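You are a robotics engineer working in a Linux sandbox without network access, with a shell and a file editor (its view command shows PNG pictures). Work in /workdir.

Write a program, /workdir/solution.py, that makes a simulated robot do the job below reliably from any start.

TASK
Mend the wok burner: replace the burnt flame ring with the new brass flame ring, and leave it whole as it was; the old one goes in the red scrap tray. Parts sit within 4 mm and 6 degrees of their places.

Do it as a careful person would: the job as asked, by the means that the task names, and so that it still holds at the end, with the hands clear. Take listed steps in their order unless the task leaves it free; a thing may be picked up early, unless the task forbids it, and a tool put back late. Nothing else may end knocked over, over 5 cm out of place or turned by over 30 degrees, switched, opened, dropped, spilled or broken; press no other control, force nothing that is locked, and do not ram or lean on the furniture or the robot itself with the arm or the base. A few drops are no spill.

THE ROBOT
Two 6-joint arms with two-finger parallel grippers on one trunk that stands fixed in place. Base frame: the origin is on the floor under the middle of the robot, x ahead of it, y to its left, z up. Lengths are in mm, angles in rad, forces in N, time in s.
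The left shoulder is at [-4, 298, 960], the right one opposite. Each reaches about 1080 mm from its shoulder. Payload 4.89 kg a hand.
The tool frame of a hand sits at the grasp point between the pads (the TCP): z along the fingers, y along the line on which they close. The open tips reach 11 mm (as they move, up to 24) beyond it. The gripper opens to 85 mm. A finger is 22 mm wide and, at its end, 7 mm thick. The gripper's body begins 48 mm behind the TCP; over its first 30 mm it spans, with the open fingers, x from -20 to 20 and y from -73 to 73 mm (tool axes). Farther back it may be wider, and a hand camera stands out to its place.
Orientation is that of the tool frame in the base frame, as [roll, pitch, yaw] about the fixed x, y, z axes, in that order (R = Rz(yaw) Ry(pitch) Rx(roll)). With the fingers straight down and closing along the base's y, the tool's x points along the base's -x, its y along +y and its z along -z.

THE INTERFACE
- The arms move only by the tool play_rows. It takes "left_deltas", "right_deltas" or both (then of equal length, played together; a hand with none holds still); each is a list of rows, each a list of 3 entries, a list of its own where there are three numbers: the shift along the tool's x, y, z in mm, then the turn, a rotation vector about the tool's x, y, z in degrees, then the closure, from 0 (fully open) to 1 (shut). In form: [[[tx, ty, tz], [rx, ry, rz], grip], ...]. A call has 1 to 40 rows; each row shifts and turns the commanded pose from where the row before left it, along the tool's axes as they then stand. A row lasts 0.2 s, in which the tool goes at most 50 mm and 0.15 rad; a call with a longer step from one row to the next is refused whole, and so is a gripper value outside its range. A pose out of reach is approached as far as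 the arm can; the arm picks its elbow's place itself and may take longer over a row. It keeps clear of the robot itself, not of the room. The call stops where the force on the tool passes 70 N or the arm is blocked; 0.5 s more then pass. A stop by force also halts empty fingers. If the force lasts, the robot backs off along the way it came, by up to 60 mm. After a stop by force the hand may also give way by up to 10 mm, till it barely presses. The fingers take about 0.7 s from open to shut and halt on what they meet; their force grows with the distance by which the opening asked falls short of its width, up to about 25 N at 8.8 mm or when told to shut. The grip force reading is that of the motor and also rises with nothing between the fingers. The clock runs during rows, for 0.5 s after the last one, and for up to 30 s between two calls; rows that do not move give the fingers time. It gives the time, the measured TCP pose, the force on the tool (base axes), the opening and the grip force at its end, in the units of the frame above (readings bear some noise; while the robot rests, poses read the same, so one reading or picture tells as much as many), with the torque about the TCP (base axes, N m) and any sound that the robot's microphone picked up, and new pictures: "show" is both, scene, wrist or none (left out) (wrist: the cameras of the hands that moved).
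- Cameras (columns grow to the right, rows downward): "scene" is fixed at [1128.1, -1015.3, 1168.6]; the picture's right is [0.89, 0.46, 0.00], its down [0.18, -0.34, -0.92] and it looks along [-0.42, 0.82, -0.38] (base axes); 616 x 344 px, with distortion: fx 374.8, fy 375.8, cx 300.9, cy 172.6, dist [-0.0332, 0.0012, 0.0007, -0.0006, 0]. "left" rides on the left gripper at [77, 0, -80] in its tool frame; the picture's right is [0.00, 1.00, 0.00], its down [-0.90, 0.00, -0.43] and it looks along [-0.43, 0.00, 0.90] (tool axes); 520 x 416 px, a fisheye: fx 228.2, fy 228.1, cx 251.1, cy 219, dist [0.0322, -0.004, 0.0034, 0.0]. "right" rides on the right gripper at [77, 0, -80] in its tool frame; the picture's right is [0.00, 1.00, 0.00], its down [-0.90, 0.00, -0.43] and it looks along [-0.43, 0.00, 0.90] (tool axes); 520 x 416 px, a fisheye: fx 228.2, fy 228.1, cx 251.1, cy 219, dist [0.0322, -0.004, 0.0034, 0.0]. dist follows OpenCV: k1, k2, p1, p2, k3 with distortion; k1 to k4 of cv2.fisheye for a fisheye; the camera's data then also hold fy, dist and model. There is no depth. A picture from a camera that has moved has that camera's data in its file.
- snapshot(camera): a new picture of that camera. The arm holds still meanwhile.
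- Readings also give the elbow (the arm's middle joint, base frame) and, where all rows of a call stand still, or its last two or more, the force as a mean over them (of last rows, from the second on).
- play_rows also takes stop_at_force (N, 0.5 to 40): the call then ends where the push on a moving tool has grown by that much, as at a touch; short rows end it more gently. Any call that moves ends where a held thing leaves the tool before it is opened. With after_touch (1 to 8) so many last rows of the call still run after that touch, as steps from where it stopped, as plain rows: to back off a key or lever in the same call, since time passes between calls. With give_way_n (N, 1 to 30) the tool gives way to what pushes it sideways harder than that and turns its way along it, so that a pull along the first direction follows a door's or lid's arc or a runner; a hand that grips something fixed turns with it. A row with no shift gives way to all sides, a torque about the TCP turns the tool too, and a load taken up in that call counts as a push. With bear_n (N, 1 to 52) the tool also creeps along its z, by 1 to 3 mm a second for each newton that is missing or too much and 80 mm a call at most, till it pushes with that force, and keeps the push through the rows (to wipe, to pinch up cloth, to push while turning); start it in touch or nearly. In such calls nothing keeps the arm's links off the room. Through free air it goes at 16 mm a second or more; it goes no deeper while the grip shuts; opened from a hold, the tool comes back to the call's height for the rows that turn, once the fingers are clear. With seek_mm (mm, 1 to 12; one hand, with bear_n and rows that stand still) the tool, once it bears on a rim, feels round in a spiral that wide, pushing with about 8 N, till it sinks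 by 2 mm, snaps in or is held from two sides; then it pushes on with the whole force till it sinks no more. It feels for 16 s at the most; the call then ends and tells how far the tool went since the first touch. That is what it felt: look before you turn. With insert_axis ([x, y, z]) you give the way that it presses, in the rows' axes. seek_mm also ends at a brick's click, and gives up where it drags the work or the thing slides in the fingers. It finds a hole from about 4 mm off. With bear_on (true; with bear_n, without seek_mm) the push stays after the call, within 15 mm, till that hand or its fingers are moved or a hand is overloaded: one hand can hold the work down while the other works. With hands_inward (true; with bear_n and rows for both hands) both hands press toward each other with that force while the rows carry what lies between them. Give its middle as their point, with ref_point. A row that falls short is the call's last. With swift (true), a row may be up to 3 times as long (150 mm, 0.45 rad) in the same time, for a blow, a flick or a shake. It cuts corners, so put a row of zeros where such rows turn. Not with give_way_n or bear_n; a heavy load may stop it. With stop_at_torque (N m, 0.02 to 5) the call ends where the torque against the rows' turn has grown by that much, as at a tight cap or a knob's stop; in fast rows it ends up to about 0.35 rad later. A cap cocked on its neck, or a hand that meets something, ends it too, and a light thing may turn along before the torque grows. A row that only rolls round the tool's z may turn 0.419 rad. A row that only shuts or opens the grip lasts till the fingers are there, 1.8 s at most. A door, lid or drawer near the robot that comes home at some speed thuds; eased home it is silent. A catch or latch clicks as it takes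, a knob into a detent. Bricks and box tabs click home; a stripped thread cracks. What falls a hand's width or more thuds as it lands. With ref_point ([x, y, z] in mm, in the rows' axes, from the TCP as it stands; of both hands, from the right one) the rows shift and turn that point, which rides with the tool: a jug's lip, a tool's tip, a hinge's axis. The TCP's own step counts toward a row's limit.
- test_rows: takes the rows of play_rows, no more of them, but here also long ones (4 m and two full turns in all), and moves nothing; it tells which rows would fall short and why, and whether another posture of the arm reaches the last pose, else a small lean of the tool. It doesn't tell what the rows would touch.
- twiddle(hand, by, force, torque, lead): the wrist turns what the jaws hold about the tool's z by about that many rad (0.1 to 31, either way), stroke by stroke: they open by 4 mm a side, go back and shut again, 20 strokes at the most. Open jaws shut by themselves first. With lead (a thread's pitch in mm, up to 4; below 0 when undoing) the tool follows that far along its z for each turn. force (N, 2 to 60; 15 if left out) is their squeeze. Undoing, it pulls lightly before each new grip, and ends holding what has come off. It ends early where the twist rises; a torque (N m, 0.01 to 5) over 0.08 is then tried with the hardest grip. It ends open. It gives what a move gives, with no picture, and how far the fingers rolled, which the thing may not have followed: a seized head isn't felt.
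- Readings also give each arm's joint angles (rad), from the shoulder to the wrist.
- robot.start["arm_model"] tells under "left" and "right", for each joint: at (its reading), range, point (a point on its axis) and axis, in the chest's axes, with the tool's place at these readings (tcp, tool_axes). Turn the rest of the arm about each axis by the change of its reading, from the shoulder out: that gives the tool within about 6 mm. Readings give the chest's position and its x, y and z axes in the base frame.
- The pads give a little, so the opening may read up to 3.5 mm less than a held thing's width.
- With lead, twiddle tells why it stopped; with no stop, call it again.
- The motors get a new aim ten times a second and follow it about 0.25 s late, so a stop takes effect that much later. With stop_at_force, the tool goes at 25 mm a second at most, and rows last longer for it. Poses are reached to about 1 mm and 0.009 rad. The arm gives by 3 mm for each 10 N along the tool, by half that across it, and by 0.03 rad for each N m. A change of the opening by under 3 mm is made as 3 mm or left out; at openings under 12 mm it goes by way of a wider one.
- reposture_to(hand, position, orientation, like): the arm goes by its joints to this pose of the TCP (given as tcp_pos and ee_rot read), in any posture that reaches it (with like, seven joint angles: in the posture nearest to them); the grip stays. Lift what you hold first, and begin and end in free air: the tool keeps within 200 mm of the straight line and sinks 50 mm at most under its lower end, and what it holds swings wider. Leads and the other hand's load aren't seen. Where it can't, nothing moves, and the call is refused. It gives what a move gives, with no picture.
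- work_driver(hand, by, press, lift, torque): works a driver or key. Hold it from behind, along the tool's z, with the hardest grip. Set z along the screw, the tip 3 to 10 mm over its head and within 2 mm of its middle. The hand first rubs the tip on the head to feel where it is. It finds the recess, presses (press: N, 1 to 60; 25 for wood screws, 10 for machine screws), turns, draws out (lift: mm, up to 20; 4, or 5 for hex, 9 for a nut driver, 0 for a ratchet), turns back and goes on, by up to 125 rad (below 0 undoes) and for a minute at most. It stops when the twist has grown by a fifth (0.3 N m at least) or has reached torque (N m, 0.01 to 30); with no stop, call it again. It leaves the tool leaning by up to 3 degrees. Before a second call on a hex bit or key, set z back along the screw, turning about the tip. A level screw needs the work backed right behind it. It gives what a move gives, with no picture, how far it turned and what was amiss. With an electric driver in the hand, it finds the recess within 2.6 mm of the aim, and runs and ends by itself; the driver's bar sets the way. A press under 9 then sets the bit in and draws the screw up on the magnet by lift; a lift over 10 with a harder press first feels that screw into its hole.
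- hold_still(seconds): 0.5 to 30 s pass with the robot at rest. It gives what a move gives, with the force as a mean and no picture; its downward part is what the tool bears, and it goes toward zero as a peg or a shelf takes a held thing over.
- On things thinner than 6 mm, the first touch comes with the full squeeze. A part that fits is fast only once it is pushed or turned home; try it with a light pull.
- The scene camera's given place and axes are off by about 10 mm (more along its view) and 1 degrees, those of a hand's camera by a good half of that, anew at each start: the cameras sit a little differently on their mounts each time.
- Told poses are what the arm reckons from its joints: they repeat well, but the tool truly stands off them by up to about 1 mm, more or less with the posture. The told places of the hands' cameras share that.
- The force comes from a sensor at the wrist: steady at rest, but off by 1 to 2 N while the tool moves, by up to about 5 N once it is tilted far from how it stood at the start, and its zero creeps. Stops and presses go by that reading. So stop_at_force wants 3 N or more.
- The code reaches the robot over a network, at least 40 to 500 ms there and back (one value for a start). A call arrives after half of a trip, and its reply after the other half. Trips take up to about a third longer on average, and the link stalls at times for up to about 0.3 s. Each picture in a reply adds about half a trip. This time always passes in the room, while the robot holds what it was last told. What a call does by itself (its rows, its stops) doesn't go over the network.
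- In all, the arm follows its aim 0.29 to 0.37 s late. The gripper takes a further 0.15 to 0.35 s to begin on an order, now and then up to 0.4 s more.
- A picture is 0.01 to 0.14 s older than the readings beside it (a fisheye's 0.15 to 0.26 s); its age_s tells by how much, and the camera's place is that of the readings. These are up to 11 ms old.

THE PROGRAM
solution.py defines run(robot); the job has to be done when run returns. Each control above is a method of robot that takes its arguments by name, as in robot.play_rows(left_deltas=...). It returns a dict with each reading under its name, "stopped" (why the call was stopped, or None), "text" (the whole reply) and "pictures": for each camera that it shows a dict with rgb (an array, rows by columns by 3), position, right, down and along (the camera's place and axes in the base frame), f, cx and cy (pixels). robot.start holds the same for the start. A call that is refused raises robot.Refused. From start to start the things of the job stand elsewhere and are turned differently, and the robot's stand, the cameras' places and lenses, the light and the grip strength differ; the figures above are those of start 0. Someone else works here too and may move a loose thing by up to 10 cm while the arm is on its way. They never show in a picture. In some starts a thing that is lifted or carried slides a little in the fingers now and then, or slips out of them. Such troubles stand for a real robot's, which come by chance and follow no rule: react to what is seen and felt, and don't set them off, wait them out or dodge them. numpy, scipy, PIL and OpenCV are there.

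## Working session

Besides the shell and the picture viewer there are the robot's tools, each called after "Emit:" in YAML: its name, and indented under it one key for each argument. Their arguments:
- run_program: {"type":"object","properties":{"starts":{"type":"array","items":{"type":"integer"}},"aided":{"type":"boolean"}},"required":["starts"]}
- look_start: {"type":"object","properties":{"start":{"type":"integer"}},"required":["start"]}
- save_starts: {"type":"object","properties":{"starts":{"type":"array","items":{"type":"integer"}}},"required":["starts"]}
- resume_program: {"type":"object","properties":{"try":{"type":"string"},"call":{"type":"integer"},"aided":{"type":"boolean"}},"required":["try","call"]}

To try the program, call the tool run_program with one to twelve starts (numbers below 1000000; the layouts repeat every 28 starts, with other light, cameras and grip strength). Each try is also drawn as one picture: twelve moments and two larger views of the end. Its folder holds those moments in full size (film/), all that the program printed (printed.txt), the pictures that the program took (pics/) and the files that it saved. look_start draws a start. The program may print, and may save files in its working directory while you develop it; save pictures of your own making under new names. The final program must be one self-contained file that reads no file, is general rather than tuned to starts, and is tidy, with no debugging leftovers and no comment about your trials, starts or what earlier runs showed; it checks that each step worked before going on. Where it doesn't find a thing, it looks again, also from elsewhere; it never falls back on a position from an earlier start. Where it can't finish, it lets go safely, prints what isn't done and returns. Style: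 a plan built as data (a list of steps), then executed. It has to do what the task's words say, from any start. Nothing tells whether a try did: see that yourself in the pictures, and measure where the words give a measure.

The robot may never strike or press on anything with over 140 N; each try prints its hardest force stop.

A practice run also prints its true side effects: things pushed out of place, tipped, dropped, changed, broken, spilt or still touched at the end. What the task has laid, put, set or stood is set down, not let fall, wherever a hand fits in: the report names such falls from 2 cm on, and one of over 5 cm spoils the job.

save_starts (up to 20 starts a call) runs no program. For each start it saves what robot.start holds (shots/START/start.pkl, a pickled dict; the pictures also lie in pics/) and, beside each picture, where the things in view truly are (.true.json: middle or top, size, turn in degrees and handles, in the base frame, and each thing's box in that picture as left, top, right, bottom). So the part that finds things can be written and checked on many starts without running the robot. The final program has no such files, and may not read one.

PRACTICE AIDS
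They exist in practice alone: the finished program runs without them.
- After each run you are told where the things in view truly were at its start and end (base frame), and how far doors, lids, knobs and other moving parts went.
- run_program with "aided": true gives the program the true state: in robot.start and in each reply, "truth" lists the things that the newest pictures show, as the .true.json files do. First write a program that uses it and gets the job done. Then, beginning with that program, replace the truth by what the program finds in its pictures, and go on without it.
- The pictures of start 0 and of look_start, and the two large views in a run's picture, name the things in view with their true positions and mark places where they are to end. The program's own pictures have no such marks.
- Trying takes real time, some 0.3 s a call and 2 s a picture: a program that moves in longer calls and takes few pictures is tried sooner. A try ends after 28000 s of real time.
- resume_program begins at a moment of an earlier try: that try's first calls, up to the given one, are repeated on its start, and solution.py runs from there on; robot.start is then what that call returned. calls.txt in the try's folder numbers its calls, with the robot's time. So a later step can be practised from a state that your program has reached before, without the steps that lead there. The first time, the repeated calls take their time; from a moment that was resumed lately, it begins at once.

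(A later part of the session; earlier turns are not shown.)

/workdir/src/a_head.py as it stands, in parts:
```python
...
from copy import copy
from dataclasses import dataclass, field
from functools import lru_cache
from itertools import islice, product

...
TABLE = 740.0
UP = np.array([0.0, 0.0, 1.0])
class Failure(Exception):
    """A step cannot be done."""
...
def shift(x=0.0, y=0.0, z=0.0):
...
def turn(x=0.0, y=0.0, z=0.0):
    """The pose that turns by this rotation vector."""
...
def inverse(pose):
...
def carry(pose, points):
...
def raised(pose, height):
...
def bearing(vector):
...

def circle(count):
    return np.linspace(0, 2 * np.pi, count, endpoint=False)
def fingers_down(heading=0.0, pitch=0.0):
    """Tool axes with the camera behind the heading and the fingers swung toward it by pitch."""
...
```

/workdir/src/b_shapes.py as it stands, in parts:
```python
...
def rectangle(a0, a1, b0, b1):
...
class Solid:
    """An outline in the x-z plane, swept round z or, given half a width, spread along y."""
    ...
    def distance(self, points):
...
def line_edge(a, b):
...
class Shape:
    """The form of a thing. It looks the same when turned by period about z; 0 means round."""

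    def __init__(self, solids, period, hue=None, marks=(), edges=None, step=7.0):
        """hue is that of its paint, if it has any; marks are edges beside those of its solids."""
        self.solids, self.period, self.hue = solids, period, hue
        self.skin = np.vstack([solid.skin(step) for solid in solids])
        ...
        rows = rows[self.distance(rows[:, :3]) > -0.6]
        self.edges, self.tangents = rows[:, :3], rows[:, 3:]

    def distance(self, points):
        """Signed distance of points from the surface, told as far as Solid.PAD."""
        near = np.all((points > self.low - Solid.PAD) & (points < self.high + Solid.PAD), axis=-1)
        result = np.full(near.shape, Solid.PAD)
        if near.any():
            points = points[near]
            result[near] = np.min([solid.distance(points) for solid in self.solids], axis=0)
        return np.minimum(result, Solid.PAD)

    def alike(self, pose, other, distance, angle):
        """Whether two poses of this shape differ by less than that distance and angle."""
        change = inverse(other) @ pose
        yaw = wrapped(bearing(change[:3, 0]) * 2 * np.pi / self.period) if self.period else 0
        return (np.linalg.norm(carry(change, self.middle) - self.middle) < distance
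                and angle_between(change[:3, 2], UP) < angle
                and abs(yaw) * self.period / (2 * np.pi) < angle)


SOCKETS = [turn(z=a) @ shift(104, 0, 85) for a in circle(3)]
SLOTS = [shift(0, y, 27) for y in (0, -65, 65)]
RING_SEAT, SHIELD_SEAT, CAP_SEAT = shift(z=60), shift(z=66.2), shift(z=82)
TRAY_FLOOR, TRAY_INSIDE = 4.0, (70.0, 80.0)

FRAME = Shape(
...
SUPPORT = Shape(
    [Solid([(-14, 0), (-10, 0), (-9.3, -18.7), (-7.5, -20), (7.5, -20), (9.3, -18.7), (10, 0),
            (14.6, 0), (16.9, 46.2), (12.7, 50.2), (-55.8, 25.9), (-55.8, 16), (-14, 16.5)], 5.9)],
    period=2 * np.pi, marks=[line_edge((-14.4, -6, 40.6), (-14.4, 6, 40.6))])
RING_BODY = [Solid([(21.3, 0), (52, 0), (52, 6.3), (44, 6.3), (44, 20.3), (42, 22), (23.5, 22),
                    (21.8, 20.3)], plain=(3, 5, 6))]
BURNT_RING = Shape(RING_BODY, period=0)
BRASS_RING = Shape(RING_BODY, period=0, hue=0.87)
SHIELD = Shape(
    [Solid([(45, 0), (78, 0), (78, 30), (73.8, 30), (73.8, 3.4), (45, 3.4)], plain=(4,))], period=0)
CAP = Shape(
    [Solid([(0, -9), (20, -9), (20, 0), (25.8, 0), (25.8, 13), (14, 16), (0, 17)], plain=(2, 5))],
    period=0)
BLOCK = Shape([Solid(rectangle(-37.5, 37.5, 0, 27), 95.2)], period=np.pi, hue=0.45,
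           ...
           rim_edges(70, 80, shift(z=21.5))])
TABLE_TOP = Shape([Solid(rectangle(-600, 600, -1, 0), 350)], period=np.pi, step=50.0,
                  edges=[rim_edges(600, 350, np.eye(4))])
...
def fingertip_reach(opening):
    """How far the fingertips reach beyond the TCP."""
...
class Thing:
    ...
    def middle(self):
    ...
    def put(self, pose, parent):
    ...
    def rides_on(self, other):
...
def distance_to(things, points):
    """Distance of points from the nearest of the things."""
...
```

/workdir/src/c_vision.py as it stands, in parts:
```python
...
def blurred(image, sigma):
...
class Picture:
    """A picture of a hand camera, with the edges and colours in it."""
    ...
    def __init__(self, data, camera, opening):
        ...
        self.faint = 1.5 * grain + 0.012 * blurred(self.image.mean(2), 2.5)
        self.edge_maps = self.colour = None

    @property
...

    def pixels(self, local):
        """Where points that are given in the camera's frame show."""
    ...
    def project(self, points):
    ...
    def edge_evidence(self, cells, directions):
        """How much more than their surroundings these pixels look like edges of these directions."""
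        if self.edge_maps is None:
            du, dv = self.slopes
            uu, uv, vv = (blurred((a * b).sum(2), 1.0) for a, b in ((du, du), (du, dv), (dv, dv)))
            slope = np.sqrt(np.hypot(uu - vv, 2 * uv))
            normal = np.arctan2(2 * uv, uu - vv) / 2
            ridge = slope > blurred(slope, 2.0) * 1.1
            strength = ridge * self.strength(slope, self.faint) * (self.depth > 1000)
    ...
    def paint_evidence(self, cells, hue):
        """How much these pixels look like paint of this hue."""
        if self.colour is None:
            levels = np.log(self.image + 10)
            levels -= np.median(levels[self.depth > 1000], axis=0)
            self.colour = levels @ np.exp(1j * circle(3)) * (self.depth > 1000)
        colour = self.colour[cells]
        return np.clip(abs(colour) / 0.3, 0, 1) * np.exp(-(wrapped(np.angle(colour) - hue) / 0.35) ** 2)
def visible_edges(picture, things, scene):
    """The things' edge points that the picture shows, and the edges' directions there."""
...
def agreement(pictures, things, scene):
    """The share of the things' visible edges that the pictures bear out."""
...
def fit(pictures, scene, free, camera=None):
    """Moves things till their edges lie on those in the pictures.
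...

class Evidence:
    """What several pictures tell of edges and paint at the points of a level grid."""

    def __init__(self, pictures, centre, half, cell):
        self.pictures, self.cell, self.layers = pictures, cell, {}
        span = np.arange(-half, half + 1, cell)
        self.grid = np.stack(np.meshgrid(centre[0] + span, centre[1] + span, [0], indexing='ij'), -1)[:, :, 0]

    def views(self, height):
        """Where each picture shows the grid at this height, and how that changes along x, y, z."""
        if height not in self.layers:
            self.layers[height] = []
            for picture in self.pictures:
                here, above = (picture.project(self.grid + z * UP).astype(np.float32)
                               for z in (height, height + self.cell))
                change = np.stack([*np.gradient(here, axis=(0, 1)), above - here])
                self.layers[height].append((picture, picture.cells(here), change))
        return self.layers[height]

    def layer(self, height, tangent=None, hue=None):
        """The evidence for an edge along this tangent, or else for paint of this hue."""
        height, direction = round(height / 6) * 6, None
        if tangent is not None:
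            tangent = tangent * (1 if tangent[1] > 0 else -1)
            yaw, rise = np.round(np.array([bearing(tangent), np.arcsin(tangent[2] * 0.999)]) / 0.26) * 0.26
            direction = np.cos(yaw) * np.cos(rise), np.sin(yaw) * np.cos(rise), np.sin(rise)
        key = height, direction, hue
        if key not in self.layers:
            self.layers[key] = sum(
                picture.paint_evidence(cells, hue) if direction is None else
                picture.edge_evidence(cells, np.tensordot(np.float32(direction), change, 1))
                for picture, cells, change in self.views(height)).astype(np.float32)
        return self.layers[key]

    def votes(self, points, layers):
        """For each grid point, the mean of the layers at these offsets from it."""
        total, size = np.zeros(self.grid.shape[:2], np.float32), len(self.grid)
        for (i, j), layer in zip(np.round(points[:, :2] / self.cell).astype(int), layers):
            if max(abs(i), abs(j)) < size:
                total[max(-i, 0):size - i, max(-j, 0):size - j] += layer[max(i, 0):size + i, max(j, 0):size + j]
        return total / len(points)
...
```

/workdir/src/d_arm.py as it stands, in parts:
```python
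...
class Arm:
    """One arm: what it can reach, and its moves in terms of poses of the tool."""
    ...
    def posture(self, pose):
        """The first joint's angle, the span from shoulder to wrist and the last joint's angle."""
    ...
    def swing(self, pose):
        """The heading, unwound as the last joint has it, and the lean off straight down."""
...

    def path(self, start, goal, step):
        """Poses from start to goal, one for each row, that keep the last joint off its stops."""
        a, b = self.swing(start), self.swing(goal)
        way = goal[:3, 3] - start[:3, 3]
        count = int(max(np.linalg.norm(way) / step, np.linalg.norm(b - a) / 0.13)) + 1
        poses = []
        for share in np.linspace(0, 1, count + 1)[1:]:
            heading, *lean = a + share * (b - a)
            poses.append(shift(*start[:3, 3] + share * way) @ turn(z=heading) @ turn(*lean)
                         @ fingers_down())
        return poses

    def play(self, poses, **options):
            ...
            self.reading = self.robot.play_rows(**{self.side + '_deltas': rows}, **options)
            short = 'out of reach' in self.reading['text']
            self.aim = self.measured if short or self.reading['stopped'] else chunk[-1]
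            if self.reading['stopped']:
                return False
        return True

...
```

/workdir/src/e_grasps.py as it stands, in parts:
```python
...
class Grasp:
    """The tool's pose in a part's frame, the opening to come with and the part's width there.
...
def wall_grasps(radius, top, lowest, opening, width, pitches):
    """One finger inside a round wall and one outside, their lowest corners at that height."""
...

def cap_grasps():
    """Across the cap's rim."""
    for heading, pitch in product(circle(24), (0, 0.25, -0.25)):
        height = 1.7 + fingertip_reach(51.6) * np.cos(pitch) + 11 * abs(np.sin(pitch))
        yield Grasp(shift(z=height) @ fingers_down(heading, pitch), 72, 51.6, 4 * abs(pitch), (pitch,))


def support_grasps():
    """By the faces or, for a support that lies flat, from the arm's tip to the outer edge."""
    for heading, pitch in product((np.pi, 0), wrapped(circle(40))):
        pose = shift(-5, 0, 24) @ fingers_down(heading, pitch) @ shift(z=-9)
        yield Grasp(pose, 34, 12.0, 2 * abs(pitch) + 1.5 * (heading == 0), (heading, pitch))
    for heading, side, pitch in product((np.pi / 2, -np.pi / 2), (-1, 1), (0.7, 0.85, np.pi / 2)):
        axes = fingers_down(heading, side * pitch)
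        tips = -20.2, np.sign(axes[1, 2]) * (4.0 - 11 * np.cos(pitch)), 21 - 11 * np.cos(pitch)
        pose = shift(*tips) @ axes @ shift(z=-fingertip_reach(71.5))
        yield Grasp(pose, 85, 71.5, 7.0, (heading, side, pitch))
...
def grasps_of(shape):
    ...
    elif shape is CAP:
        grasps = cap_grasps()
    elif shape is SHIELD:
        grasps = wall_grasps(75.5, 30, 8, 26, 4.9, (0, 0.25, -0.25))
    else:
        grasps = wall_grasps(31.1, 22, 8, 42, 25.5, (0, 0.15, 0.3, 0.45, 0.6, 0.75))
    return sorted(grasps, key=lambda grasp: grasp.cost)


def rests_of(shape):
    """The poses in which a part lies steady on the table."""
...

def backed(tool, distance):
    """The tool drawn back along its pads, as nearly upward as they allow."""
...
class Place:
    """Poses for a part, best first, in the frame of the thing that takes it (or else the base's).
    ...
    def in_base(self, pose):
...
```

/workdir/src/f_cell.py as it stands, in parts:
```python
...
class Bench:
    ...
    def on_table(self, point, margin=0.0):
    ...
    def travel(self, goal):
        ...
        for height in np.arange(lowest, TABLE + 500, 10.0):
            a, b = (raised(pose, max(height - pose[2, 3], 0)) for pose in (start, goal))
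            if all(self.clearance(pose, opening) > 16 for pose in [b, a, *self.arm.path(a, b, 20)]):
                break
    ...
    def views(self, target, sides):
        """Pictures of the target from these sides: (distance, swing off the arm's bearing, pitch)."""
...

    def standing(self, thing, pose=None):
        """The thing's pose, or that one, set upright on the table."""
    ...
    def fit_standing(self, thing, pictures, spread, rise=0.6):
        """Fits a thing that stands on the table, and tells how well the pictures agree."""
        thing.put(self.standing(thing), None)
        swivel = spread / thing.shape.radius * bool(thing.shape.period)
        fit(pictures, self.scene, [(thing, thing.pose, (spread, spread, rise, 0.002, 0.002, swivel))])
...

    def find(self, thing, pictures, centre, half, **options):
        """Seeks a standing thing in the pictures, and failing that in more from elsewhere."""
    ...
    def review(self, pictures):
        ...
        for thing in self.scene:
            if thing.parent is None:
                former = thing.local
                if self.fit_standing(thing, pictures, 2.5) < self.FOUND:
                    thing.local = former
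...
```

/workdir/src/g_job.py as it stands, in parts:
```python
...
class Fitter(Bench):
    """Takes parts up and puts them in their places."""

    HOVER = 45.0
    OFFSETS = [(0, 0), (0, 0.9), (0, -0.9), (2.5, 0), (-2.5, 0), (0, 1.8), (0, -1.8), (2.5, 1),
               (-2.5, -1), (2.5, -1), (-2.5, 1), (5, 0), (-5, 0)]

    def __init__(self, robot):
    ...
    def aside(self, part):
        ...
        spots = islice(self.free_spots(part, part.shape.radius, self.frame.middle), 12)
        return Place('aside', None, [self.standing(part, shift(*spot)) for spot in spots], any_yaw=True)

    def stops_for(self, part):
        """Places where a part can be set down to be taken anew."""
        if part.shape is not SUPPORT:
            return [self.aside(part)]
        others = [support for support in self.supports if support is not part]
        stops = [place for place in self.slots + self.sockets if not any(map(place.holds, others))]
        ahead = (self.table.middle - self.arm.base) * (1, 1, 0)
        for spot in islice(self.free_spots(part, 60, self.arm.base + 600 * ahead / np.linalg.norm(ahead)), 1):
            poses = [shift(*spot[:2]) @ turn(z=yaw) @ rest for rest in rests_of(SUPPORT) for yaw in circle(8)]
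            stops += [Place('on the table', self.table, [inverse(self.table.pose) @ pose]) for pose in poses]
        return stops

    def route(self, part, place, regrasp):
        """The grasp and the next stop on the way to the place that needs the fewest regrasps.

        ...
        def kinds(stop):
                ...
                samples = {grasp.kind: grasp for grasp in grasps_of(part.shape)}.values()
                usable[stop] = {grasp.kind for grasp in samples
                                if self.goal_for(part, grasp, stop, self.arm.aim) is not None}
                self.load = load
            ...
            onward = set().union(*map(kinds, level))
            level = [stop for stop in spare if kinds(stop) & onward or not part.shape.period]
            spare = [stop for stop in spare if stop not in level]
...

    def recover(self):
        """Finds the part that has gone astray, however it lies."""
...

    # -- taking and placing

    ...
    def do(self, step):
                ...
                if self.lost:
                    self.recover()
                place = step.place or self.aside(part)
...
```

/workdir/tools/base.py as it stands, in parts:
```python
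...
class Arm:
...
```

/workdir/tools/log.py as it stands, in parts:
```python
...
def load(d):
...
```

```bash
cd /workdir && cat > tmp/q.py <<'E'
import sys; sys.path.insert(0,'/workdir/tools')
from dev import *
class R: pass
for run_ in ['019_start10','019_start15','019_start16','019_start17']:
    L=log.load(run_); R.start=L[0][2]
    for side in('left','right'):
        a=Arm(R,side); best=[]
        for i,(n,k,r) in enumerate(L):
            if side+'_joint angles' not in r: continue
            a.reading=r; best.append((round(a.posture(a.measured)[1],1),r[side+'_joint angles'][3],i,'out of reach' in r.get('text','')))
        print(run_,side,a.base,sorted(best)[-6:])
E
python tmp/q.py; ls shots/0 shots/0/pics; cat shots/0/pics/*right*.true.json | head -c 1200; cat tmp/x2.py
```

```text
019_start10 left [ 59.9 420.1 960. ] [(484.0, 1.874, 89, False), (484.0, 1.874, 90, False), (484.0, 1.874, 92, False), (521.9, 1.758, 3, False), (522.0, 1.758, 1, False), (618.7, 1.426, 0, False)]
019_start10 right [  59.9 -419.9  960. ] [(807.5, 0.307, 93, False), (807.5, 0.307, 94, False), (816.1, 0.082, 100, True), (816.5, 0.059, 98, True), (816.8, 0.026, 95, False), (816.9, 0.026, 96, True)]
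019_start15 left [ 60. 420. 960.] [(800.8, 0.4, 139, False), (801.3, 0.394, 135, False), (801.7, 0.384, 143, False), (806.6, 0.325, 132, False), (806.9, 0.325, 133, False), (815.8, 0.119, 131, True)]
019_start15 right [  60. -420.  960.] [(486.4, 1.869, 165, False), (486.4, 1.869, 166, False), (486.4, 1.869, 167, False), (526.8, 1.742, 3, False), (614.5, 1.442, 0, False), (614.5, 1.442, 1, False)]
019_start16 left [ 60.  420.1 960. ] [(804.8, 0.347, 151, False), (805.9, 0.332, 155, False), (806.7, 0.318, 148, False), (806.8, 0.319, 149, False), (807.1, 0.311, 159, False), (816.0, 0.105, 147, True)]
019_start16 right [  60.  -419.9  960. ] [(485.3, 1.871, 12, False), (485.3, 1.871, 14, False), (485.4, 1.871, 8, False), (534.7, 1.716, 3, False), (631.0, 1.377, 1, False), (631.1, 1.377, 0, False)]
019_start17 left [ 60.  420.1 960. ] [(484.2, 1.874, 272, False), (484.2, 1.874, 284, False), (484.6, 1.874, 137, False), (517.7, 1.77, 1, False), (518.2, 1.77, 3, False), (616.1, 1.435, 0, False)]
019_start17 right [  60.  -419.9  960. ] [(806.3, 0.319, 144, False), (807.4, 0.312, 141, False), (808.6, 0.284, 145, False), (808.9, 0.288, 134, False), (808.9, 0.288, 135, False), (816.1, 0.087, 133, True)]
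shots/0:
pics
start.pkl

shots/0/pics:
000_left.json
000_left.png
000_left.true.json
000_right.json
000_right.png
000_right.true.json
000_scene.json
000_scene.png
000_scene.true.json
{"time_s": 0.0, "things": [{"name": "wok burner frame", "centre": [836.0, -240.0, 782.0], "size": [231.0, 274.0, 85.0], "yaw": -60.0, "tilt": 0, "foot_top_z": [740.0, 825.0], "box": [258, 269, 338, 354]}, {"name": "wind shield", "centre": [844.0, -236.0, 821.0], "size": [154.0, 154.0, 30.0], "yaw": -60.0, "tilt": 0, "foot_top_z": [806.0, 836.0], "box": [278, 299, 346, 352]}, {"name": "brass flame ring", "centre": [568.0, -92.0, 751.0], "size": [102.0, 102.0, 22.0], "yaw": 34.0, "tilt": 0, "foot_top_z": [740.0, 762.0], "box": [361, 186, 404, 232]}, {"name": "burner cap", "centre": [844.0, -236.0, 826.0], "size": [52.0, 52.0, 26.0], "yaw": -60.0, "tilt": 0, "foot_top_z": [813.0, 839.0], "box": [300, 321, 325, 340]}, {"name": "pan support", "centre": [917.0, -194.0, 840.0], "size": [73.0, 12.0, 70.0], "yaw": 30.0, "tilt": 0, "foot_top_z": [805.0, 875.0], "box": [314, 342, 335, 367]}, {"name": "pan support", "centre": [771.0, -193.0, 840.0], "size": [73.0, 12.0, 70.0], "yaw": 150.0, "tilt": 0, "foot_top_z": [805.0, 875.0], "box": [325, 312, 341, 328]}, {"name": "pan support", "centre": [843.0, -321.0, 840.0], "size": [73.0, 12.0, 70.0], "yaw": -90.0, "tilt": 0, "foot_top_z": [805.0, 87
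def run(robot):
    f = Fitter(robot); f.survey(robot); arm = f.arm
    plan = f.plan(); part = f.supports[0]
    f.take(part, plan[0].place)
    others = [t for t in f.scene if t is not part]
    for pose in f.table_place(f.shield).poses:
        if distance_to(others, carry(pose, SHIELD.skin)).min() > 38: break
    spot = pose[:3, 3]
    tool = shift(*spot + (0, 0, 53 + 15)) @ fingers_down(arm.swing(arm.aim)[0])
    f.travel(tool)
    f.load = None; part.put(part.pose, None); arm.set_opening(60); f.go(raised(arm.aim, 60))
    D = dict(spot=spot, mount=arm.camera.mount, things=[(t.name, t.pose) for t in f.scene], pics=[])
    part.local = None
    for side in [(250, 0, 0), (150, 0, -0.1), (150, 1.5, -0.1), (150, -1.5, -0.1), (150, 2.8, -0.1), (150, 0.7, 0.3)]:
        D['pics'] += [p.data for p in f.views(spot, [side])]
    _pickle.dump(D, open('lay.pkl', 'wb'))
```

```bash
cd /workdir && mkdir -p tmp/bak1 && cp src/*.py tmp/bak1/ && python - <<'E'
import re
def sub(f,a,b,n=1):
    s=open(f).read(); assert s.count(a)>=1,(f,a); 
    if n==1: assert s.count(a)==1,(f,a,s.count(a))
    open(f,'w').write(s.replace(a,b))
# ---- shapes
f='src/b_shapes.py'
sub(f,'''    def __init__(self, solids, period, hue=None, marks=(), edges=None, step=7.0):
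        """hue is that of its paint, if it has any; marks are edges beside those of its solids."""
''','''    def __init__(self, solids, period, hue=None, marks=(), edges=None, step=7.0, lies=(np.eye(4),)):
        """hue is that of its paint, if it has any; marks are edges beside those of its solids.

        lies lists the turns in which it lies steady on the table.
        """
''')
sub(f,'''        self.edges, self.tangents = rows[:, :3], rows[:, 3:]

''','''        self.edges, self.tangents = rows[:, :3], rows[:, 3:]
        self.rests = list(map(self.lowered, lies))

    def lowered(self, axes):
        """The pose, turned like that, that touches the table with its middle over the origin."""
        pose = axes @ shift(*-self.middle)
        return raised(pose, TABLE - carry(pose, self.skin)[:, 2].min())

    def laid(self, pose):
        """The pose nearest to this one in which it lies steady on the table."""
        if not self.period and not is_level(pose):
            pose = pose @ turn(z=bearing(pose[2]))
        rest = max(self.rests, key=lambda rest: rest[2, :3] @ pose[2, :3])
        yaw = bearing((pose @ inverse(rest))[:, 0])
        return shift(*carry(pose, self.middle)[:2]) @ turn(z=yaw) @ rest

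    def leanings(self):
        """Poses on the table with all kinds of slant, about 14 degrees apart."""
        return [self.lowered(turn(y=slant) @ turn(z=spin)) for slant in np.linspace(0, np.pi, 14)
                for spin in circle(1 + int(26 * np.sin(slant) * bool(self.period)))]

''')
sub(f,'''    period=2 * np.pi, marks=[line_edge((-14.4, -6, 40.6), (-14.4, 6, 40.6))])''','''    period=2 * np.pi, marks=[line_edge((-14.4, -6, 40.6), (-14.4, 6, 40.6))],
    lies=[turn(y=-0.64), turn(y=1.52), turn(x=np.pi / 2), turn(x=-np.pi / 2), turn(y=-2.8)])''')
sub(f,'''BURNT_RING = Shape(RING_BODY, period=0)
BRASS_RING = Shape(RING_BODY, period=0, hue=0.87)
SHIELD = Shape(
    [Solid([(45, 0), (78, 0), (78, 30), (73.8, 30), (73.8, 3.4), (45, 3.4)], plain=(4,))], period=0)
CAP = Shape(
    [Solid([(0, -9), (20, -9), (20, 0), (25.8, 0), (25.8, 13), (14, 16), (0, 17)], plain=(2, 5))],
    period=0)''','''BURNT_RING = Shape(RING_BODY, period=0, lies=[np.eye(4), OVER])
BRASS_RING = Shape(RING_BODY, period=0, hue=0.87, lies=[np.eye(4), OVER])
SHIELD = Shape(
    [Solid([(45, 0), (78, 0), (78, 30), (73.8, 30), (73.8, 3.4), (45, 3.4)], plain=(4,))], period=0)
CAP = Shape(
    [Solid([(0, -9), (20, -9), (20, 0), (25.8, 0), (25.8, 13), (14, 16), (0, 17)], plain=(2, 5))],
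    period=0, lies=[np.eye(4), turn(y=-np.pi / 2), OVER])''')
sub(f,'''TRAY_FLOOR, TRAY_INSIDE = 4.0, (70.0, 80.0)
''','''TRAY_FLOOR = 4.0
OVER = turn(x=np.pi)
''')
sub(f,'rectangle(-600, 600, -1, 0)','rectangle(-600, 600, -0.1, 0)')
f='src/a_head.py'
sub(f,'''def circle(count):''','''def is_level(pose):
    """Whether the pose's z axis points about straight up or down."""
    return abs(pose[2, 2]) > 0.99


def circle(count):''')
sub(f,'from functools import lru_cache','from functools import cached_property, lru_cache')
sub(f,'from itertools import islice, product','from itertools import chain, islice, product')

# ---- vision
f='src/c_vision.py'
sub(f,'''        self.edge_maps = self.colour = None
''','''        self.edge_maps = None
''')
sub(f,'''    def pixels(self, local):''','''    def without(self, things):
        """The same picture, blind to the edges that these things account for."""
        points, tangents = visible_edges(self, things, things)
        lines = self.project(points[:, None] + np.linspace(-5, 5, 9)[:, None] * tangents[:, None])
        directions = bearing((lines[:, -1] - lines[:, 0]).T)
        rows, columns = self.cells(lines[:, :, None] + list(product(range(-2, 3), repeat=2)))
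        known = abs(np.cos(self.grain[1][rows, columns] - directions[:, None, None])) < 0.3
        picture = copy(self)
        picture.faint, picture.edge_maps = self.faint.copy(), None
        picture.faint[rows[known], columns[known]] = 1e3
        return picture

    @cached_property
    def grain(self):
        """For each pixel, the steepest slope of colour and its direction."""
        du, dv = self.slopes
        uu, uv, vv = (blurred((a * b).sum(2), 1.0) for a, b in ((du, du), (du, dv), (dv, dv)))
        return np.sqrt(np.hypot(uu - vv, 2 * uv)), np.arctan2(2 * uv, uu - vv) / 2

    @cached_property
    def colour(self):
        """For each pixel, its tint against the picture's usual one; the angle is the hue."""
        levels = np.log(self.image + 10)
        levels -= np.median(levels[self.depth > 1000], axis=0)
        return levels @ np.exp(1j * circle(3)) * (self.depth > 1000)

    def pixels(self, local):''')
sub(f,'''            du, dv = self.slopes
            uu, uv, vv = (blurred((a * b).sum(2), 1.0) for a, b in ((du, du), (du, dv), (dv, dv)))
            slope = np.sqrt(np.hypot(uu - vv, 2 * uv))
            normal = np.arctan2(2 * uv, uu - vv) / 2
            ridge''','''            slope, normal = self.grain
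            ridge''')
sub(f,'''        if self.colour is None:
            levels = np.log(self.image + 10)
            levels -= np.median(levels[self.depth > 1000], axis=0)
            self.colour = levels @ np.exp(1j * circle(3)) * (self.depth > 1000)
''','')
sub(f,'self.grain','self.steepest',0); sub(f,'def grain','def steepest')
s=open(f).read()
i=s.index('class Evidence:')
s=s[:i]+'''class Evidence:
    """What several pictures tell of edges and paint at the points of a grid over the table.

    The grid has layers, one above the other. Things are sought at so many levels of them.
    """

    LAYER, LAYERS = 6.0, 48

    def __init__(self, pictures, centre, half, cell, levels=1):
        self.pictures, self.cell, self.levels = pictures, cell, levels
        self.sights, self.stacks = {}, {}
        x, y = (middle + np.arange(-half, half + 1, cell) for middle in centre[:2])
        self.grid = np.stack(np.meshgrid(x, y, [0], indexing='ij'), -1)[:, :, 0]

    def sight(self, layer):
        """Where each picture shows a layer of the grid, and how that changes along x, y and z."""
        if layer not in self.sights:
            height, self.sights[layer] = TABLE + layer * self.LAYER, []
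            for picture in self.pictures:
                here, above = (picture.project(self.grid + z * UP).astype(np.float32)
                               for z in (height, height + self.cell))
                change = np.stack([*np.gradient(here, axis=(0, 1)), above - here])
                self.sights[layer].append((picture, picture.cells(here), change))
        return self.sights[layer]

    def stack(self, first, sought):
        """The evidence, from the first layer up, for an edge's direction (a tuple) or a hue."""
        if sought not in self.stacks:
            self.stacks[sought] = np.zeros((self.LAYERS, *self.grid.shape[:2]), np.float32), set()
        stack, known = self.stacks[sought]
        for layer in set(range(first, first + self.levels)) - known:
            known.add(layer)
            for picture, cells, change in self.sight(layer):
                if isinstance(sought, tuple):
                    stack[layer] += picture.edge_evidence(cells, np.tensordot(np.float32(sought), change, 1))
                else:
                    stack[layer] += picture.paint_evidence(cells, sought)
        return stack[first:first + self.levels]

    def votes(self, points, sought):
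        """For each shift over the grid, the mean evidence for what is sought at these points."""
        size = len(self.grid)
        total = np.zeros((self.levels, size, size), np.float32)
        cells = np.round((points - TABLE * UP) / (self.cell, self.cell, self.LAYER)).astype(int)
        for (i, j, first), kind in zip(cells.tolist(), sought):
            if max(abs(i), abs(j)) < size:
                total[:, max(-i, 0):size - i, max(-j, 0):size - j] += (
                    self.stack(first, kind)[:, max(i, 0):size + i, max(j, 0):size + j])
        return total / len(points)

    def candidates(self, thing, scene, poses, count, possible):
        """The likeliest poses of a thing: the given ones, turned about z and moved over the grid."""
        group, shape, ranked = [other for other in scene if other.rides_on(thing)], thing.shape, []
        yaws = circle(int(np.pi * np.linalg.norm(shape.high - shape.middle) / self.cell * 0.8))
        for pose in poses:
            thing.put(pose, None)
            points, tangents, paint = from_above(group, 120 if self.levels == 1 else 45)
            for yaw in yaws[(yaws <= shape.period) | (not is_level(pose))]:
                spin = turn(z=yaw)
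                score = self.votes(carry(spin, points), rounded_directions(carry(spin, tangents)))
                if shape.hue is not None:
                    score += self.votes(carry(spin, paint), [shape.hue] * len(paint)) / 2
                best = score.max(0)
                peaks = np.argwhere(best >= cv2.dilate(best, np.ones((9, 9))))
                for i, j in peaks[np.argsort(-best[tuple(peaks.T)])[:3 * count // self.levels + 2]]:
                    offset = self.grid[i, j] + score[:, i, j].argmax() * self.LAYER * UP
                    ranked.append((best[i, j], shift(*offset) @ spin @ pose))
        chosen = []
        for _, pose in sorted(ranked, key=lambda item: -item[0])[:2500]:
            known = any(shape.alike(pose, other, 0.3 * shape.radius, 0.45) for other in chosen)
            if not known and possible(pose):
                chosen.append(pose)
                if len(chosen) == count:
                    break
        return chosen


def rounded_directions(tangents):
    """The tangents as tuples, each rounded to one of a few directions."""
    x, y, z = (tangents * np.where(tangents[:, 1:2] > 0, 1, -1)).T
    yaw, rise = np.round(np.arctan2(y, x) / 0.26) * 0.26, np.round(np.arcsin(z) / 0.35) * 0.35
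    return zip(np.cos(yaw) * np.cos(rise), np.sin(yaw) * np.cos(rise), np.sin(rise))


def from_above(group, count):
    """Some points on edges, their directions, and some painted points, all open to the sky."""
    def open_ones(points):
        free = np.flatnonzero(distance_to(group, points[:, None] + np.r_[1.5:90:3][:, None] * UP).min(1) > 0.2)
        return free[np.linspace(0, len(free) - 1, min(len(free), count)).astype(int)]

    points = np.vstack([carry(thing.pose, thing.shape.edges) for thing in group])
    tangents = np.vstack([thing.shape.tangents @ thing.pose[:3, :3].T for thing in group])
    flat = abs(tangents[:, 2]) < 0.93
    points, tangents = points[flat], tangents[flat]
    paint = carry(group[0].pose, group[0].shape.skin)
    keep = open_ones(points)
    return points[keep], tangents[keep], paint[open_ones(paint)[::3]]
'''
open(f,'w').write(s)

# ---- arm
f='src/d_arm.py'
sub(f,'''    def path(self, start, goal, step):
        """Poses from start to goal, one for each row, that keep the last joint off its stops."""
        a, b = self.swing(start), self.swing(goal)
        way = goal[:3, 3] - start[:3, 3]
        count = int(max(np.linalg.norm(way) / step, np.linalg.norm(b - a) / 0.13)) + 1
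        poses = []
        for share in np.linspace(0, 1, count + 1)[1:]:
            heading, *lean = a + share * (b - a)
            poses.append(shift(*start[:3, 3] + share * way) @ turn(z=heading) @ turn(*lean)
                         @ fingers_down())
        return poses
''','''    def drawn_in(self, pose):
        """The pose, moved toward the shoulder if the arm is too short for it."""
        inward = (self.base - pose[:3, 3]) * (1, 1, 0)
        for _ in range(2):
            excess = max(self.posture(pose)[1] - 810, 0)
            pose = shift(*inward * excess / np.linalg.norm(inward)) @ pose
        return pose

    def path(self, start, goal, step):
        """Poses from start to goal, one for each row, that keep the joints off their stops."""
        a, b = self.swing(start), self.swing(goal)
        way = goal[:3, 3] - start[:3, 3]
        count = int(max(np.linalg.norm(way) / step, np.linalg.norm(b - a) / 0.13)) + 1
        poses = [start]
        for share in np.linspace(0, 1, count + 1)[1:]:
            heading, *lean = a + share * (b - a)
            pose = shift(*start[:3, 3] + share * way) @ turn(z=heading) @ turn(*lean) @ fingers_down()
            pose = self.drawn_in(pose)
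            stride = (pose - poses[-1])[:3, 3]
            poses += [shift(*-stride / 2) @ pose, pose] if np.linalg.norm(stride) > 49 else [pose]
        return poses[1:]
''')
sub(f,'''            short = 'out of reach' in self.reading['text']
            self.aim = self.measured if short or self.reading['stopped'] else chunk[-1]
            if self.reading['stopped']:
                return False
''','''            if self.reading['stopped'] or 'out of reach' in self.reading['text']:
                self.aim = self.measured
                return False
            self.aim = chunk[-1]
''')

# ---- grasps
f='src/e_grasps.py'
s=open(f).read()
i=s.index('def cap_grasps'); j=s.index('def support_grasps')
s=s[:i]+'''def cap_grasps():
    """Across the cap's rim."""
    for heading, pitch in product(circle(24), (0, 0.25, -0.25, 0.785, -0.785, 1.57, -1.57)):
        tips = shift(8 * np.sin(pitch), 0, 1.7 + 11 * abs(np.sin(pitch)))
        pose = turn(z=heading) @ tips @ fingers_down(0, pitch) @ shift(z=-fingertip_reach(51.6))
        yield Grasp(pose, 72, 51.6, 4 * abs(pitch), (pitch,))


def from_below(grasps, top):
    """The like grasps of a part that lies upside down, with that height of it on the table."""
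    for grasp in grasps:
        yield replace(grasp, pose=shift(z=top) @ OVER @ grasp.pose, cost=grasp.cost + 4,
                      kind=(*grasp.kind, -1))


'''+s[j:]
i=s.index('def rests_of'); j=s.index('def backed')
s=s[:i]+s[j:]
open(f,'w').write(s)
sub(f,'''        grasps = cap_grasps()
''','''        grasps = chain(cap_grasps(), from_below(cap_grasps(), 16))
''')
sub(f,'''        grasps = wall_grasps(75.5, 30, 8, 26, 4.9, (0, 0.25, -0.25))
''','''        grasps = wall_grasps(75.5, 30, 8, 26, 4.9, (0, 0.25, -0.25, 0.6, -0.6))
''')
sub(f,'''        grasps = wall_grasps(31.1, 22, 8, 42, 25.5, (0, 0.15, 0.3, 0.45, 0.6, 0.75))
''','''        pitches = 0, 0.15, 0.3, 0.45, 0.6, 0.75
        grasps = chain(wall_grasps(31.1, 22, 8, 42, 25.5, pitches),
                       from_below(wall_grasps(35.1, 22, 8, 50, 33.8, pitches), 22))
''')
sub('src/a_head.py','import dataclass, field','import dataclass, field, replace')
E
cat > tmp/p2.py <<'E'
def sub(f,a,b,n=1):
    s=open(f).read(); assert s.count(a)>=1,(f,a); 
    if n==1: assert s.count(a)==1,(f,a,s.count(a))
    open(f,'w').write(s.replace(a,b))
def between(f,a,b,new):
    s=open(f).read(); i=s.index(a); j=s.index(b,i); open(f,'w').write(s[:i]+new+s[j:])
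E
python - <<'E'
exec(open('/workdir/tmp/p2.py').read())
import os; os.chdir('/workdir')
f='src/f_cell.py'
sub(f,'''            a, b = (raised(pose, max(height - pose[2, 3], 0)) for pose in (start, goal))
''','''            a, b = (self.arm.drawn_in(raised(pose, max(height - pose[2, 3], 0))) for pose in (start, goal))
''')
between(f,'    def standing(self','    def find(self','''    def gap(self, thing, pose):
        """How far the thing, in that pose, is from all others; below 0 if it is partly in one."""
        others = [other for other in self.scene if not other.rides_on(thing)]
        theirs = np.vstack([np.zeros(3), *(carry(other.pose, other.shape.skin) for other in others)])
        return min(distance_to(others, carry(pose, thing.shape.skin)).min(),
                   thing.shape.distance(carry(inverse(pose), theirs)).min())

    def fit_standing(self, thing, pictures, spread, rise=0.6):
        """Fits a thing that stands on the table, and tells how well the pictures agree."""
        thing.put(thing.shape.laid(thing.pose), None)
        swivel = spread / thing.shape.radius * bool(thing.shape.period or not is_level(thing.pose))
        fit(pictures, self.scene,
            [(thing, shift(*thing.middle), (spread, spread, rise, 0.002, 0.002, swivel))])
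        return agreement(pictures, [thing], self.scene)

    def search(self, thing, pictures, centre, half, possible=None, rise=0.6, needed=FOUND):
        """Seeks a standing thing within half of the centre, and tells whether it is found."""
        def has_room(pose):
            return self.on_table(pose[:3, 3]) and self.gap(thing, pose) > -4.5

        former, cell = thing.local, 4 + half / 300
        thing.local = thing.shape.rests[0] if former is None else thing.shape.laid(former)
        thing.local = shift(*-thing.middle[:2]) @ thing.local
        evidence = Evidence(pictures, centre, half, cell)
        scene = self.scene + [thing] * (thing not in self.things)
        fitted = [(0.0, former)]
        for pose in evidence.candidates(thing, scene, [thing.pose], 4, possible or has_room):
            thing.put(pose, None)
            fitted.append((self.fit_standing(thing, pictures, cell, rise), thing.local))
        score, pose = max(fitted, key=lambda item: item[0])
        thing.local = pose if score > needed else former
        note('search', thing.name, [round(s, 2) for s, _ in fitted[1:]], told(pose))  # dev
        return score > needed

''')
sub(f,'''            if thing.parent is None:
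                former = thing.local
                if self.fit_standing''','''            shown = sum(len(visible_edges(picture, [thing], self.scene)[0]) for picture in pictures)
            if thing.parent is None and shown > len(thing.shape.edges) / 4:
                former = thing.local
                if self.fit_standing''')
sub(f,'thing.put(self.standing(thing), None)\n        free','thing.put(thing.shape.laid(thing.pose), None)\n        free')
f='src/g_job.py'
sub(f,"[self.standing(part, shift(*spot)) for spot in spots]","[shift(*spot[:2]) @ part.shape.rests[0] for spot in spots]")
between(f,'    def stops_for','    def route','''    def stops_for(self, part):
        """Places where a part can be set down to be taken anew."""
        others = [support for support in self.supports if support is not part]
        stops = [place for place in self.slots + self.sockets
                 if part.shape is SUPPORT and not any(map(place.holds, others))]
        ahead = (self.table.middle - self.arm.base) * (1, 1, 0)
        handy = self.arm.base + 600 * ahead / np.linalg.norm(ahead)
        spots = chain(*(self.free_spots(part, part.shape.radius + more, handy) for more in (50, 0)))
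        for spot, rest, yaw in product(islice(spots, 1), part.shape.rests, circle(8)):
            pose = shift(*spot[:2]) @ turn(z=yaw) @ rest
            stops.append(Place('on the table', None, [pose], any_yaw=not part.shape.period))
        return stops

''')
sub(f,'''                usable[stop] = {grasp.kind for grasp in samples
                                if self.goal_for(part, grasp, stop, self.arm.aim) is not None}''','''                lenient = replace(stop, any_yaw=not part.shape.period)
                usable[stop] = {grasp.kind for grasp in samples
                                if self.goal_for(part, grasp, lenient, self.arm.aim) is not None}''')
sub(f," if kinds(stop) & onward or not part.shape.period]"," if kinds(stop) & onward]")
between(f,'    def recover(self)','    # -- taking and placing','''    def seek(self, part, pictures, centre, half, hints):
        """Seeks a part that may lie any way near the centre, or at one of the hinted poses.

        Tells how well the pictures agree with the best pose, and leaves the part in it.
        """
        def could_rest(pose, slack=4.5):
            gap = min(self.gap(part, pose), carry(pose, shape.skin)[:, 2].min() - TABLE)
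            return self.on_table(pose[:3, 3]) and -slack < gap < slack

        def weigh(pose, parent, bonus, anywhere=False):
            part.put(pose, parent)
            score = (self.fit_resting if parent else self.fit_standing)(part, pictures, 3.5)
            if anywhere or could_rest(part.pose, 2.5):
                fitted.append((score + bonus, part.pose, parent))
            note('      try', round(score, 2), bonus, could_rest(part.pose, 2.5), told(part.pose))  # dev

        part.parent = part.local = None
        pictures = [picture.without(self.scene) for picture in pictures]
        shape, fitted = part.shape, [(0.0, hints[0], self.table)]
        for pose in hints:
            if np.all(abs(pose[:2, 3] - centre[:2]) < half):
                weigh(pose, self.table, 0.02, anywhere=True)
        for pose in Evidence(pictures, centre, half, 4.0).candidates(part, [part], shape.rests, 6, could_rest):
            weigh(pose, None, 0.06)
        if max(score for score, _, _ in fitted) < 0.72:
            evidence = Evidence(pictures, centre, half, 5.0, levels=18)
            for pose in evidence.candidates(part, [part], shape.leanings(), 12, could_rest):
                weigh(pose, self.table, 0.0)
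        score, pose, parent = max(fitted, key=lambda item: item[0])
        part.put(pose, parent)
        note('seek', part.name, round(score, 2), parent and parent.name, told(pose))  # dev
        return score

    def recover(self, place):
        """Finds the part that has gone astray, looking ever farther from where it was last."""
        part, near = self.lost, self.lost.middle
        homes = [home for home in self.slots + self.sockets if part.shape is SUPPORT] + [place]
        hints = [part.pose] + [home.in_base(pose) for home in homes if home and home.depth for pose in home.poses]
        tiles = carry(self.table.pose, list(product(range(-440, 441, 220), (-220, 0, 220), [0])))
        for centre in [near, *sorted(tiles, key=lambda tile: np.linalg.norm(tile - near))]:
            part.parent = part.local = None
            pictures = self.views(np.r_[centre[:2], TABLE + 40], self.ROUND_VIEWS)
            self.review(pictures)
            if len(pictures) > 1 and self.seek(part, pictures, centre, 150, hints) > 0.35:
                pictures = self.views(part.middle, self.CLOSE_VIEWS) + pictures[-1:]
                if self.seek(part, pictures, part.middle, 75, [part.pose] + hints) > self.FOUND:
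                    self.lost = None
                    return
        raise Failure(f'the {part.name} is not to be found')

''')
sub(f,'self.recover()','self.recover(step.place)')
sub(f,'''    HOVER = 45.0
''','''    HOVER = 45.0
    ROUND_VIEWS = [(260, -1.7, 0.15), (300, 0, 0), (250, 0.4, 0.5), (260, 1.7, 0.15)]
    CLOSE_VIEWS = [(190, 2.4, 0.1), (190, 0.8, 0.25), (190, -0.5, 0), (190, -2, 0.25)]
''')
E
./build.sh; cat > tmp/k1.py <<'E'
import sys; sys.path.insert(0,'/workdir/tools')
from dev import *
import dev
class R: pass
R.start=log.load('019_start10')[0][2]
D=pickle.load(open('/workdir/runs/019_start10/lost.pkl','rb'))
f=Fitter(R); f.arm=f.arms[1]; f.arm.camera.mount=D['mount']
by={t.name:t for t in f.things+[f.table]}
for n,(p,l) in D['things'].items(): by[n].parent=by.get(p); by[n].local=l
pics=[Picture(d,f.arm.camera,85) for d in D['pics']]
t=time.time(); f.review(pics); print(time.time()-t)
print(f.seek(f.cap,pics,D['near'],150,[shift(*D['near'])]),desc(f.cap),time.time()-t)
cv2.imwrite('/workdir/tmp/a.png',mont([overlay(p,[f.cap],f.scene,tuple(np.r_[p.project(f.cap.middle)-50,p.project(f.cap.middle)+50].astype(int)),4) for p in pics],4))
E
python tmp/k1.py
```

```text
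1615 solution.py
0.9974777698516846
       try 0.1 0.02 False <883.2 -71.0 890.0|2.2 0.7 0.0>
       try 0.73 0.06 True <911.6 -25.0 756.9|-180.0 -0.0 0.0>
       try 0.71 0.06 True <911.5 -24.6 746.9|-0.0 -0.0 0.0>
       try 0.21 0.06 True <886.4 -9.8 765.5|-17.5 -88.8 -17.5>
       try 0.22 0.06 True <890.8 3.4 765.9|-13.2 -89.3 -13.2>
       try 0.17 0.06 True <935.1 -44.8 765.8|92.9 -50.2 93.0>
       try 0.2 0.06 True <886.2 0.9 766.0|121.6 -11.5 121.6>
 seek burner cap 0.79 None <911.6 -25.0 756.9|-180.0 -0.0 0.0>
0.793475095533873 burner cap [911.6 -25.  756.9] yaw 0.0 tilt 180.0 2.325775623321533
```

```bash
cd /workdir && python - <<'E'
exec(open('/workdir/tmp/p2.py').read())
f='src/g_job.py'
sub(f,'''            if anywhere or could_rest(part.pose, 2.5):
                fitted.append((score + bonus, part.pose, parent))
            note('      try', round(score, 2), bonus, could_rest(part.pose, 2.5), told(part.pose))  # dev
''','''            shown = sum(len(visible_edges(picture, [part], self.scene)[0]) for picture in pictures)
            if anywhere or could_rest(part.pose, 2.5):
                fitted.append(((score + bonus - 0.3) * shown, score, part.pose, parent))
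            note('      try', round(score, 2), round((score + bonus - 0.3) * shown), bonus, could_rest(part.pose, 2.5), told(part.pose))  # dev
''')
sub(f,'[(0.0, hints[0], self.table)]','[(0.0, 0.0, hints[0], self.table)]')
sub(f,'if max(score for score, _, _ in fitted) < 0.72:','if max(fitted, key=lambda item: item[0])[1] < 0.66:')
sub(f,'score, pose, parent = max(fitted','_, score, pose, parent = max(fitted')
E
python tmp/k1.py; cat > tmp/k2.py <<'E'
import sys; sys.path.insert(0,'/workdir/tools')
from dev import *
import dev
class R: pass
ims=[]
for d in sorted(glob.glob('/workdir/runs/018_*')):
    R.start=log.load(d.split('/')[-1])[0][2]
    D=pickle.load(open(d+'/lay.pkl','rb'))
    f=Fitter(R); f.arm=f.arms[1]; f.arm.camera.mount=D['mount']
    by={t.name:t for t in f.things+[f.table]}
    for n,l in D['things']: by[n].parent=None; by[n].local=l
    pics=[Picture(d,f.arm.camera,85) for d in D['pics']][:4]
    t=time.time(); part=f.supports[0]
    if len(sys.argv)>1: SUPPORT.rests=SUPPORT.rests[2:3]
    print(f.seek(part,pics,D['spot'],150,[shift(*D['spot'])]),desc(part),time.time()-t)
    ims+=[overlay(p,[part],f.scene,tuple(np.r_[p.project(part.middle)-50,p.project(part.middle)+50].astype(int)),3) for p in pics]
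cv2.imwrite('/workdir/tmp/a.png',mont(ims,4))
E
python tmp/k2.py | grep -v try; python tmp/k2.py 1
```

```text
0.9525201320648193
       try 0.1 -42 0.02 False <883.2 -71.0 890.0|2.2 0.7 0.0>
       try 0.73 168 0.06 True <911.6 -25.0 756.9|-180.0 -0.0 0.0>
       try 0.71 101 0.06 True <911.5 -24.6 746.9|-0.0 -0.0 0.0>
       try 0.21 -9 0.06 True <886.4 -9.8 765.5|-17.5 -88.8 -17.5>
       try 0.22 -5 0.06 True <890.8 3.4 765.9|-13.2 -89.3 -13.2>
       try 0.17 -23 0.06 True <935.1 -44.8 765.8|92.9 -50.2 93.0>
       try 0.2 -12 0.06 True <886.2 0.9 766.0|121.6 -11.5 121.6>
 seek burner cap 0.73 None <911.6 -25.0 756.9|-180.0 -0.0 0.0>
0.7334750955338729 burner cap [911.6 -25.  756.9] yaw 0.0 tilt 180.0 2.4306395053863525Traceback (most recent call last):
  File "/workdir/tmp/k2.py", line 15, in <module>
    print(f.seek(part,pics,D['spot'],150,[shift(*D['spot'])]),desc(part),time.time()-t)
          ~~~~~~^^^^^^^^^^^^^^^^^^^^^^^^^^^^^^^^^^^^^^^^^^^^^
  File "/workdir/src/g_job.py", line 204, in seek
    weigh(pose, self.table, 0.02, anywhere=True)
    ~~~~~^^^^^^^^^^^^^^^^^^^^^^^^^^^^^^^^^^^^^^^
  File "/workdir/src/g_job.py", line 192, in weigh
    part.put(pose, parent)
    ~~~~~~~~^^^^^^^^^^^^^^
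  File "/workdir/src/b_shapes.py", line 239, in put
    self.local = pose if parent is None else inverse(parent.pose) @ pose
                                             ~~~~~~~^^^^^^^^^^^^^
  File "/workdir/src/a_head.py", line 51, in inverse
    return placed(-pose[:3, 3] @ pose[:3, :3], pose[:3, :3].T)
                   ~~~~^^^^^^^
TypeError: 'NoneType' object is not subscriptable
Traceback (most recent call last):
  File "/workdir/tmp/k2.py", line 15, in <module>
    print(f.seek(part,pics,D['spot'],150,[shift(*D['spot'])]),desc(part),time.time()-t)
          ~~~~~~^^^^^^^^^^^^^^^^^^^^^^^^^^^^^^^^^^^^^^^^^^^^^
  File "/workdir/src/g_job.py", line 204, in seek
    weigh(pose, self.table, 0.02, anywhere=True)
    ~~~~~^^^^^^^^^^^^^^^^^^^^^^^^^^^^^^^^^^^^^^^
  File "/workdir/src/g_job.py", line 192, in weigh
    part.put(pose, parent)
    ~~~~~~~~^^^^^^^^^^^^^^
  File "/workdir/src/b_shapes.py", line 239, in put
    self.local = pose if parent is None else inverse(parent.pose) @ pose
                                             ~~~~~~~^^^^^^^^^^^^^
  File "/workdir/src/a_head.py", line 51, in inverse
    return placed(-pose[:3, 3] @ pose[:3, :3], pose[:3, :3].T)
                   ~~~~^^^^^^^
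TypeError: 'NoneType' object is not subscriptable
```

```bash
cd /workdir && sed -i "s/    pics=\[Picture(d,f.arm.camera,85) for d in D\['pics'\]\]\[:4\]/&; f.table.local=shift(*D['spot'][:2],TABLE)/" tmp/k2.py && python tmp/k2.py | grep -v try; python tmp/k2.py 1
```

```text
 seek pan support 1 0.72 None <439.4 46.1 760.4|9.8 -35.8 29.5>
0.7203862912553233 pan support 1 [439.4  46.1 760.4] yaw 30.5 tilt 36.7 1.7024178504943848
 seek pan support 1 0.73 None <462.9 490.8 760.8|32.7 -26.1 98.9>
0.7279874508348828 pan support 1 [462.9 490.8 760.8] yaw 102.8 tilt 36.6 1.622251033782959
       try 0.03 -81 0.02 False <476.0 63.5 740.6|0.3 -1.8 3.6>
       try 0.25 5 0.06 True <410.0 71.7 746.3|83.6 39.4 39.4>
       try 0.15 -43 0.06 True <427.0 3.2 746.0|38.9 -103.3 -103.3>
       try 0.12 -48 0.06 True <423.6 188.4 746.1|43.3 99.5 99.5>
       try 0.19 -24 0.06 True <404.7 22.5 745.7|23.6 -114.4 -114.4>
       try 0.1 -71 0.06 True <427.5 37.7 745.6|83.2 -40.6 -40.6>
       try 0.12 -51 0.06 True <412.7 30.4 745.9|60.9 80.9 80.9>
       try 0.58 102 0.0 True <411.1 29.3 752.9|-20.9 76.5 25.6>
       try 0.45 51 0.0 False <400.8 23.0 767.0|-24.4 -6.8 -147.4>
       try 0.57 110 0.0 False <407.6 27.1 761.2|-52.1 -14.4 -141.2>
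       try 0.36 20 0.0 False <404.8 32.1 757.6|5.4 7.8 -154.6>
       try 0.33 13 0.0 False <425.1 37.8 782.6|-90.6 -24.5 -124.2>
       try 0.54 99 0.0 True <424.8 37.4 787.3|-162.5 -44.2 -39.1>
       try 0.56 110 0.0 False <412.0 29.7 753.2|-24.8 90.0 23.6>
       try 0.44 68 0.0 False <438.0 45.2 751.4|105.7 28.8 -113.6>
       try 0.44 66 0.0 False <419.7 34.3 786.3|40.7 -146.7 10.4>
       try 0.4 35 0.0 True <431.4 43.0 777.2|15.7 -50.7 21.1>
       try 0.5 93 0.0 False <428.1 39.3 783.6|-169.8 -46.1 -18.1>
       try 0.41 52 0.0 False <428.9 40.0 782.9|-38.3 144.2 11.5>
 seek pan support 1 0.58 table <411.1 29.3 752.9|-20.9 76.5 25.6>
0.583728793149654 pan support 1 [411.1  29.3 752.9] yaw 30.4 tilt 78.5 12.478920698165894Traceback (most recent call last):
  File "/workdir/tmp/k2.py", line 16, in <module>
    ims+=[overlay(p,[part],f.scene,tuple(np.r_[p.project(part.middle)-50,p.project(part.middle)+50].astype(int)),3) for p in pics]
          ~~~~~~~^^^^^^^^^^^^^^^^^^^^^^^^^^^^^^^^^^^^^^^^^^^^^^^^^^^^^^^^^^^^^^^^^^^^^^^^^^^^^^^^^^^^^^^^^^^^^^^^^^
  File "/workdir/tools/dev.py", line 10, in overlay
    im=cv2.resize((255*(pic.data['rgb'][y0:y1,x0:x1,::-1]/255.)**.75).astype(np.uint8),None,fx=sc,fy=sc,interpolation=cv2.INTER_CUBIC)
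cv2.error: OpenCV(4.12.0) /io/opencv/modules/imgproc/src/resize.cpp:4208: error: (-215:Assertion failed) !ssize.empty() in function 'resize'
```

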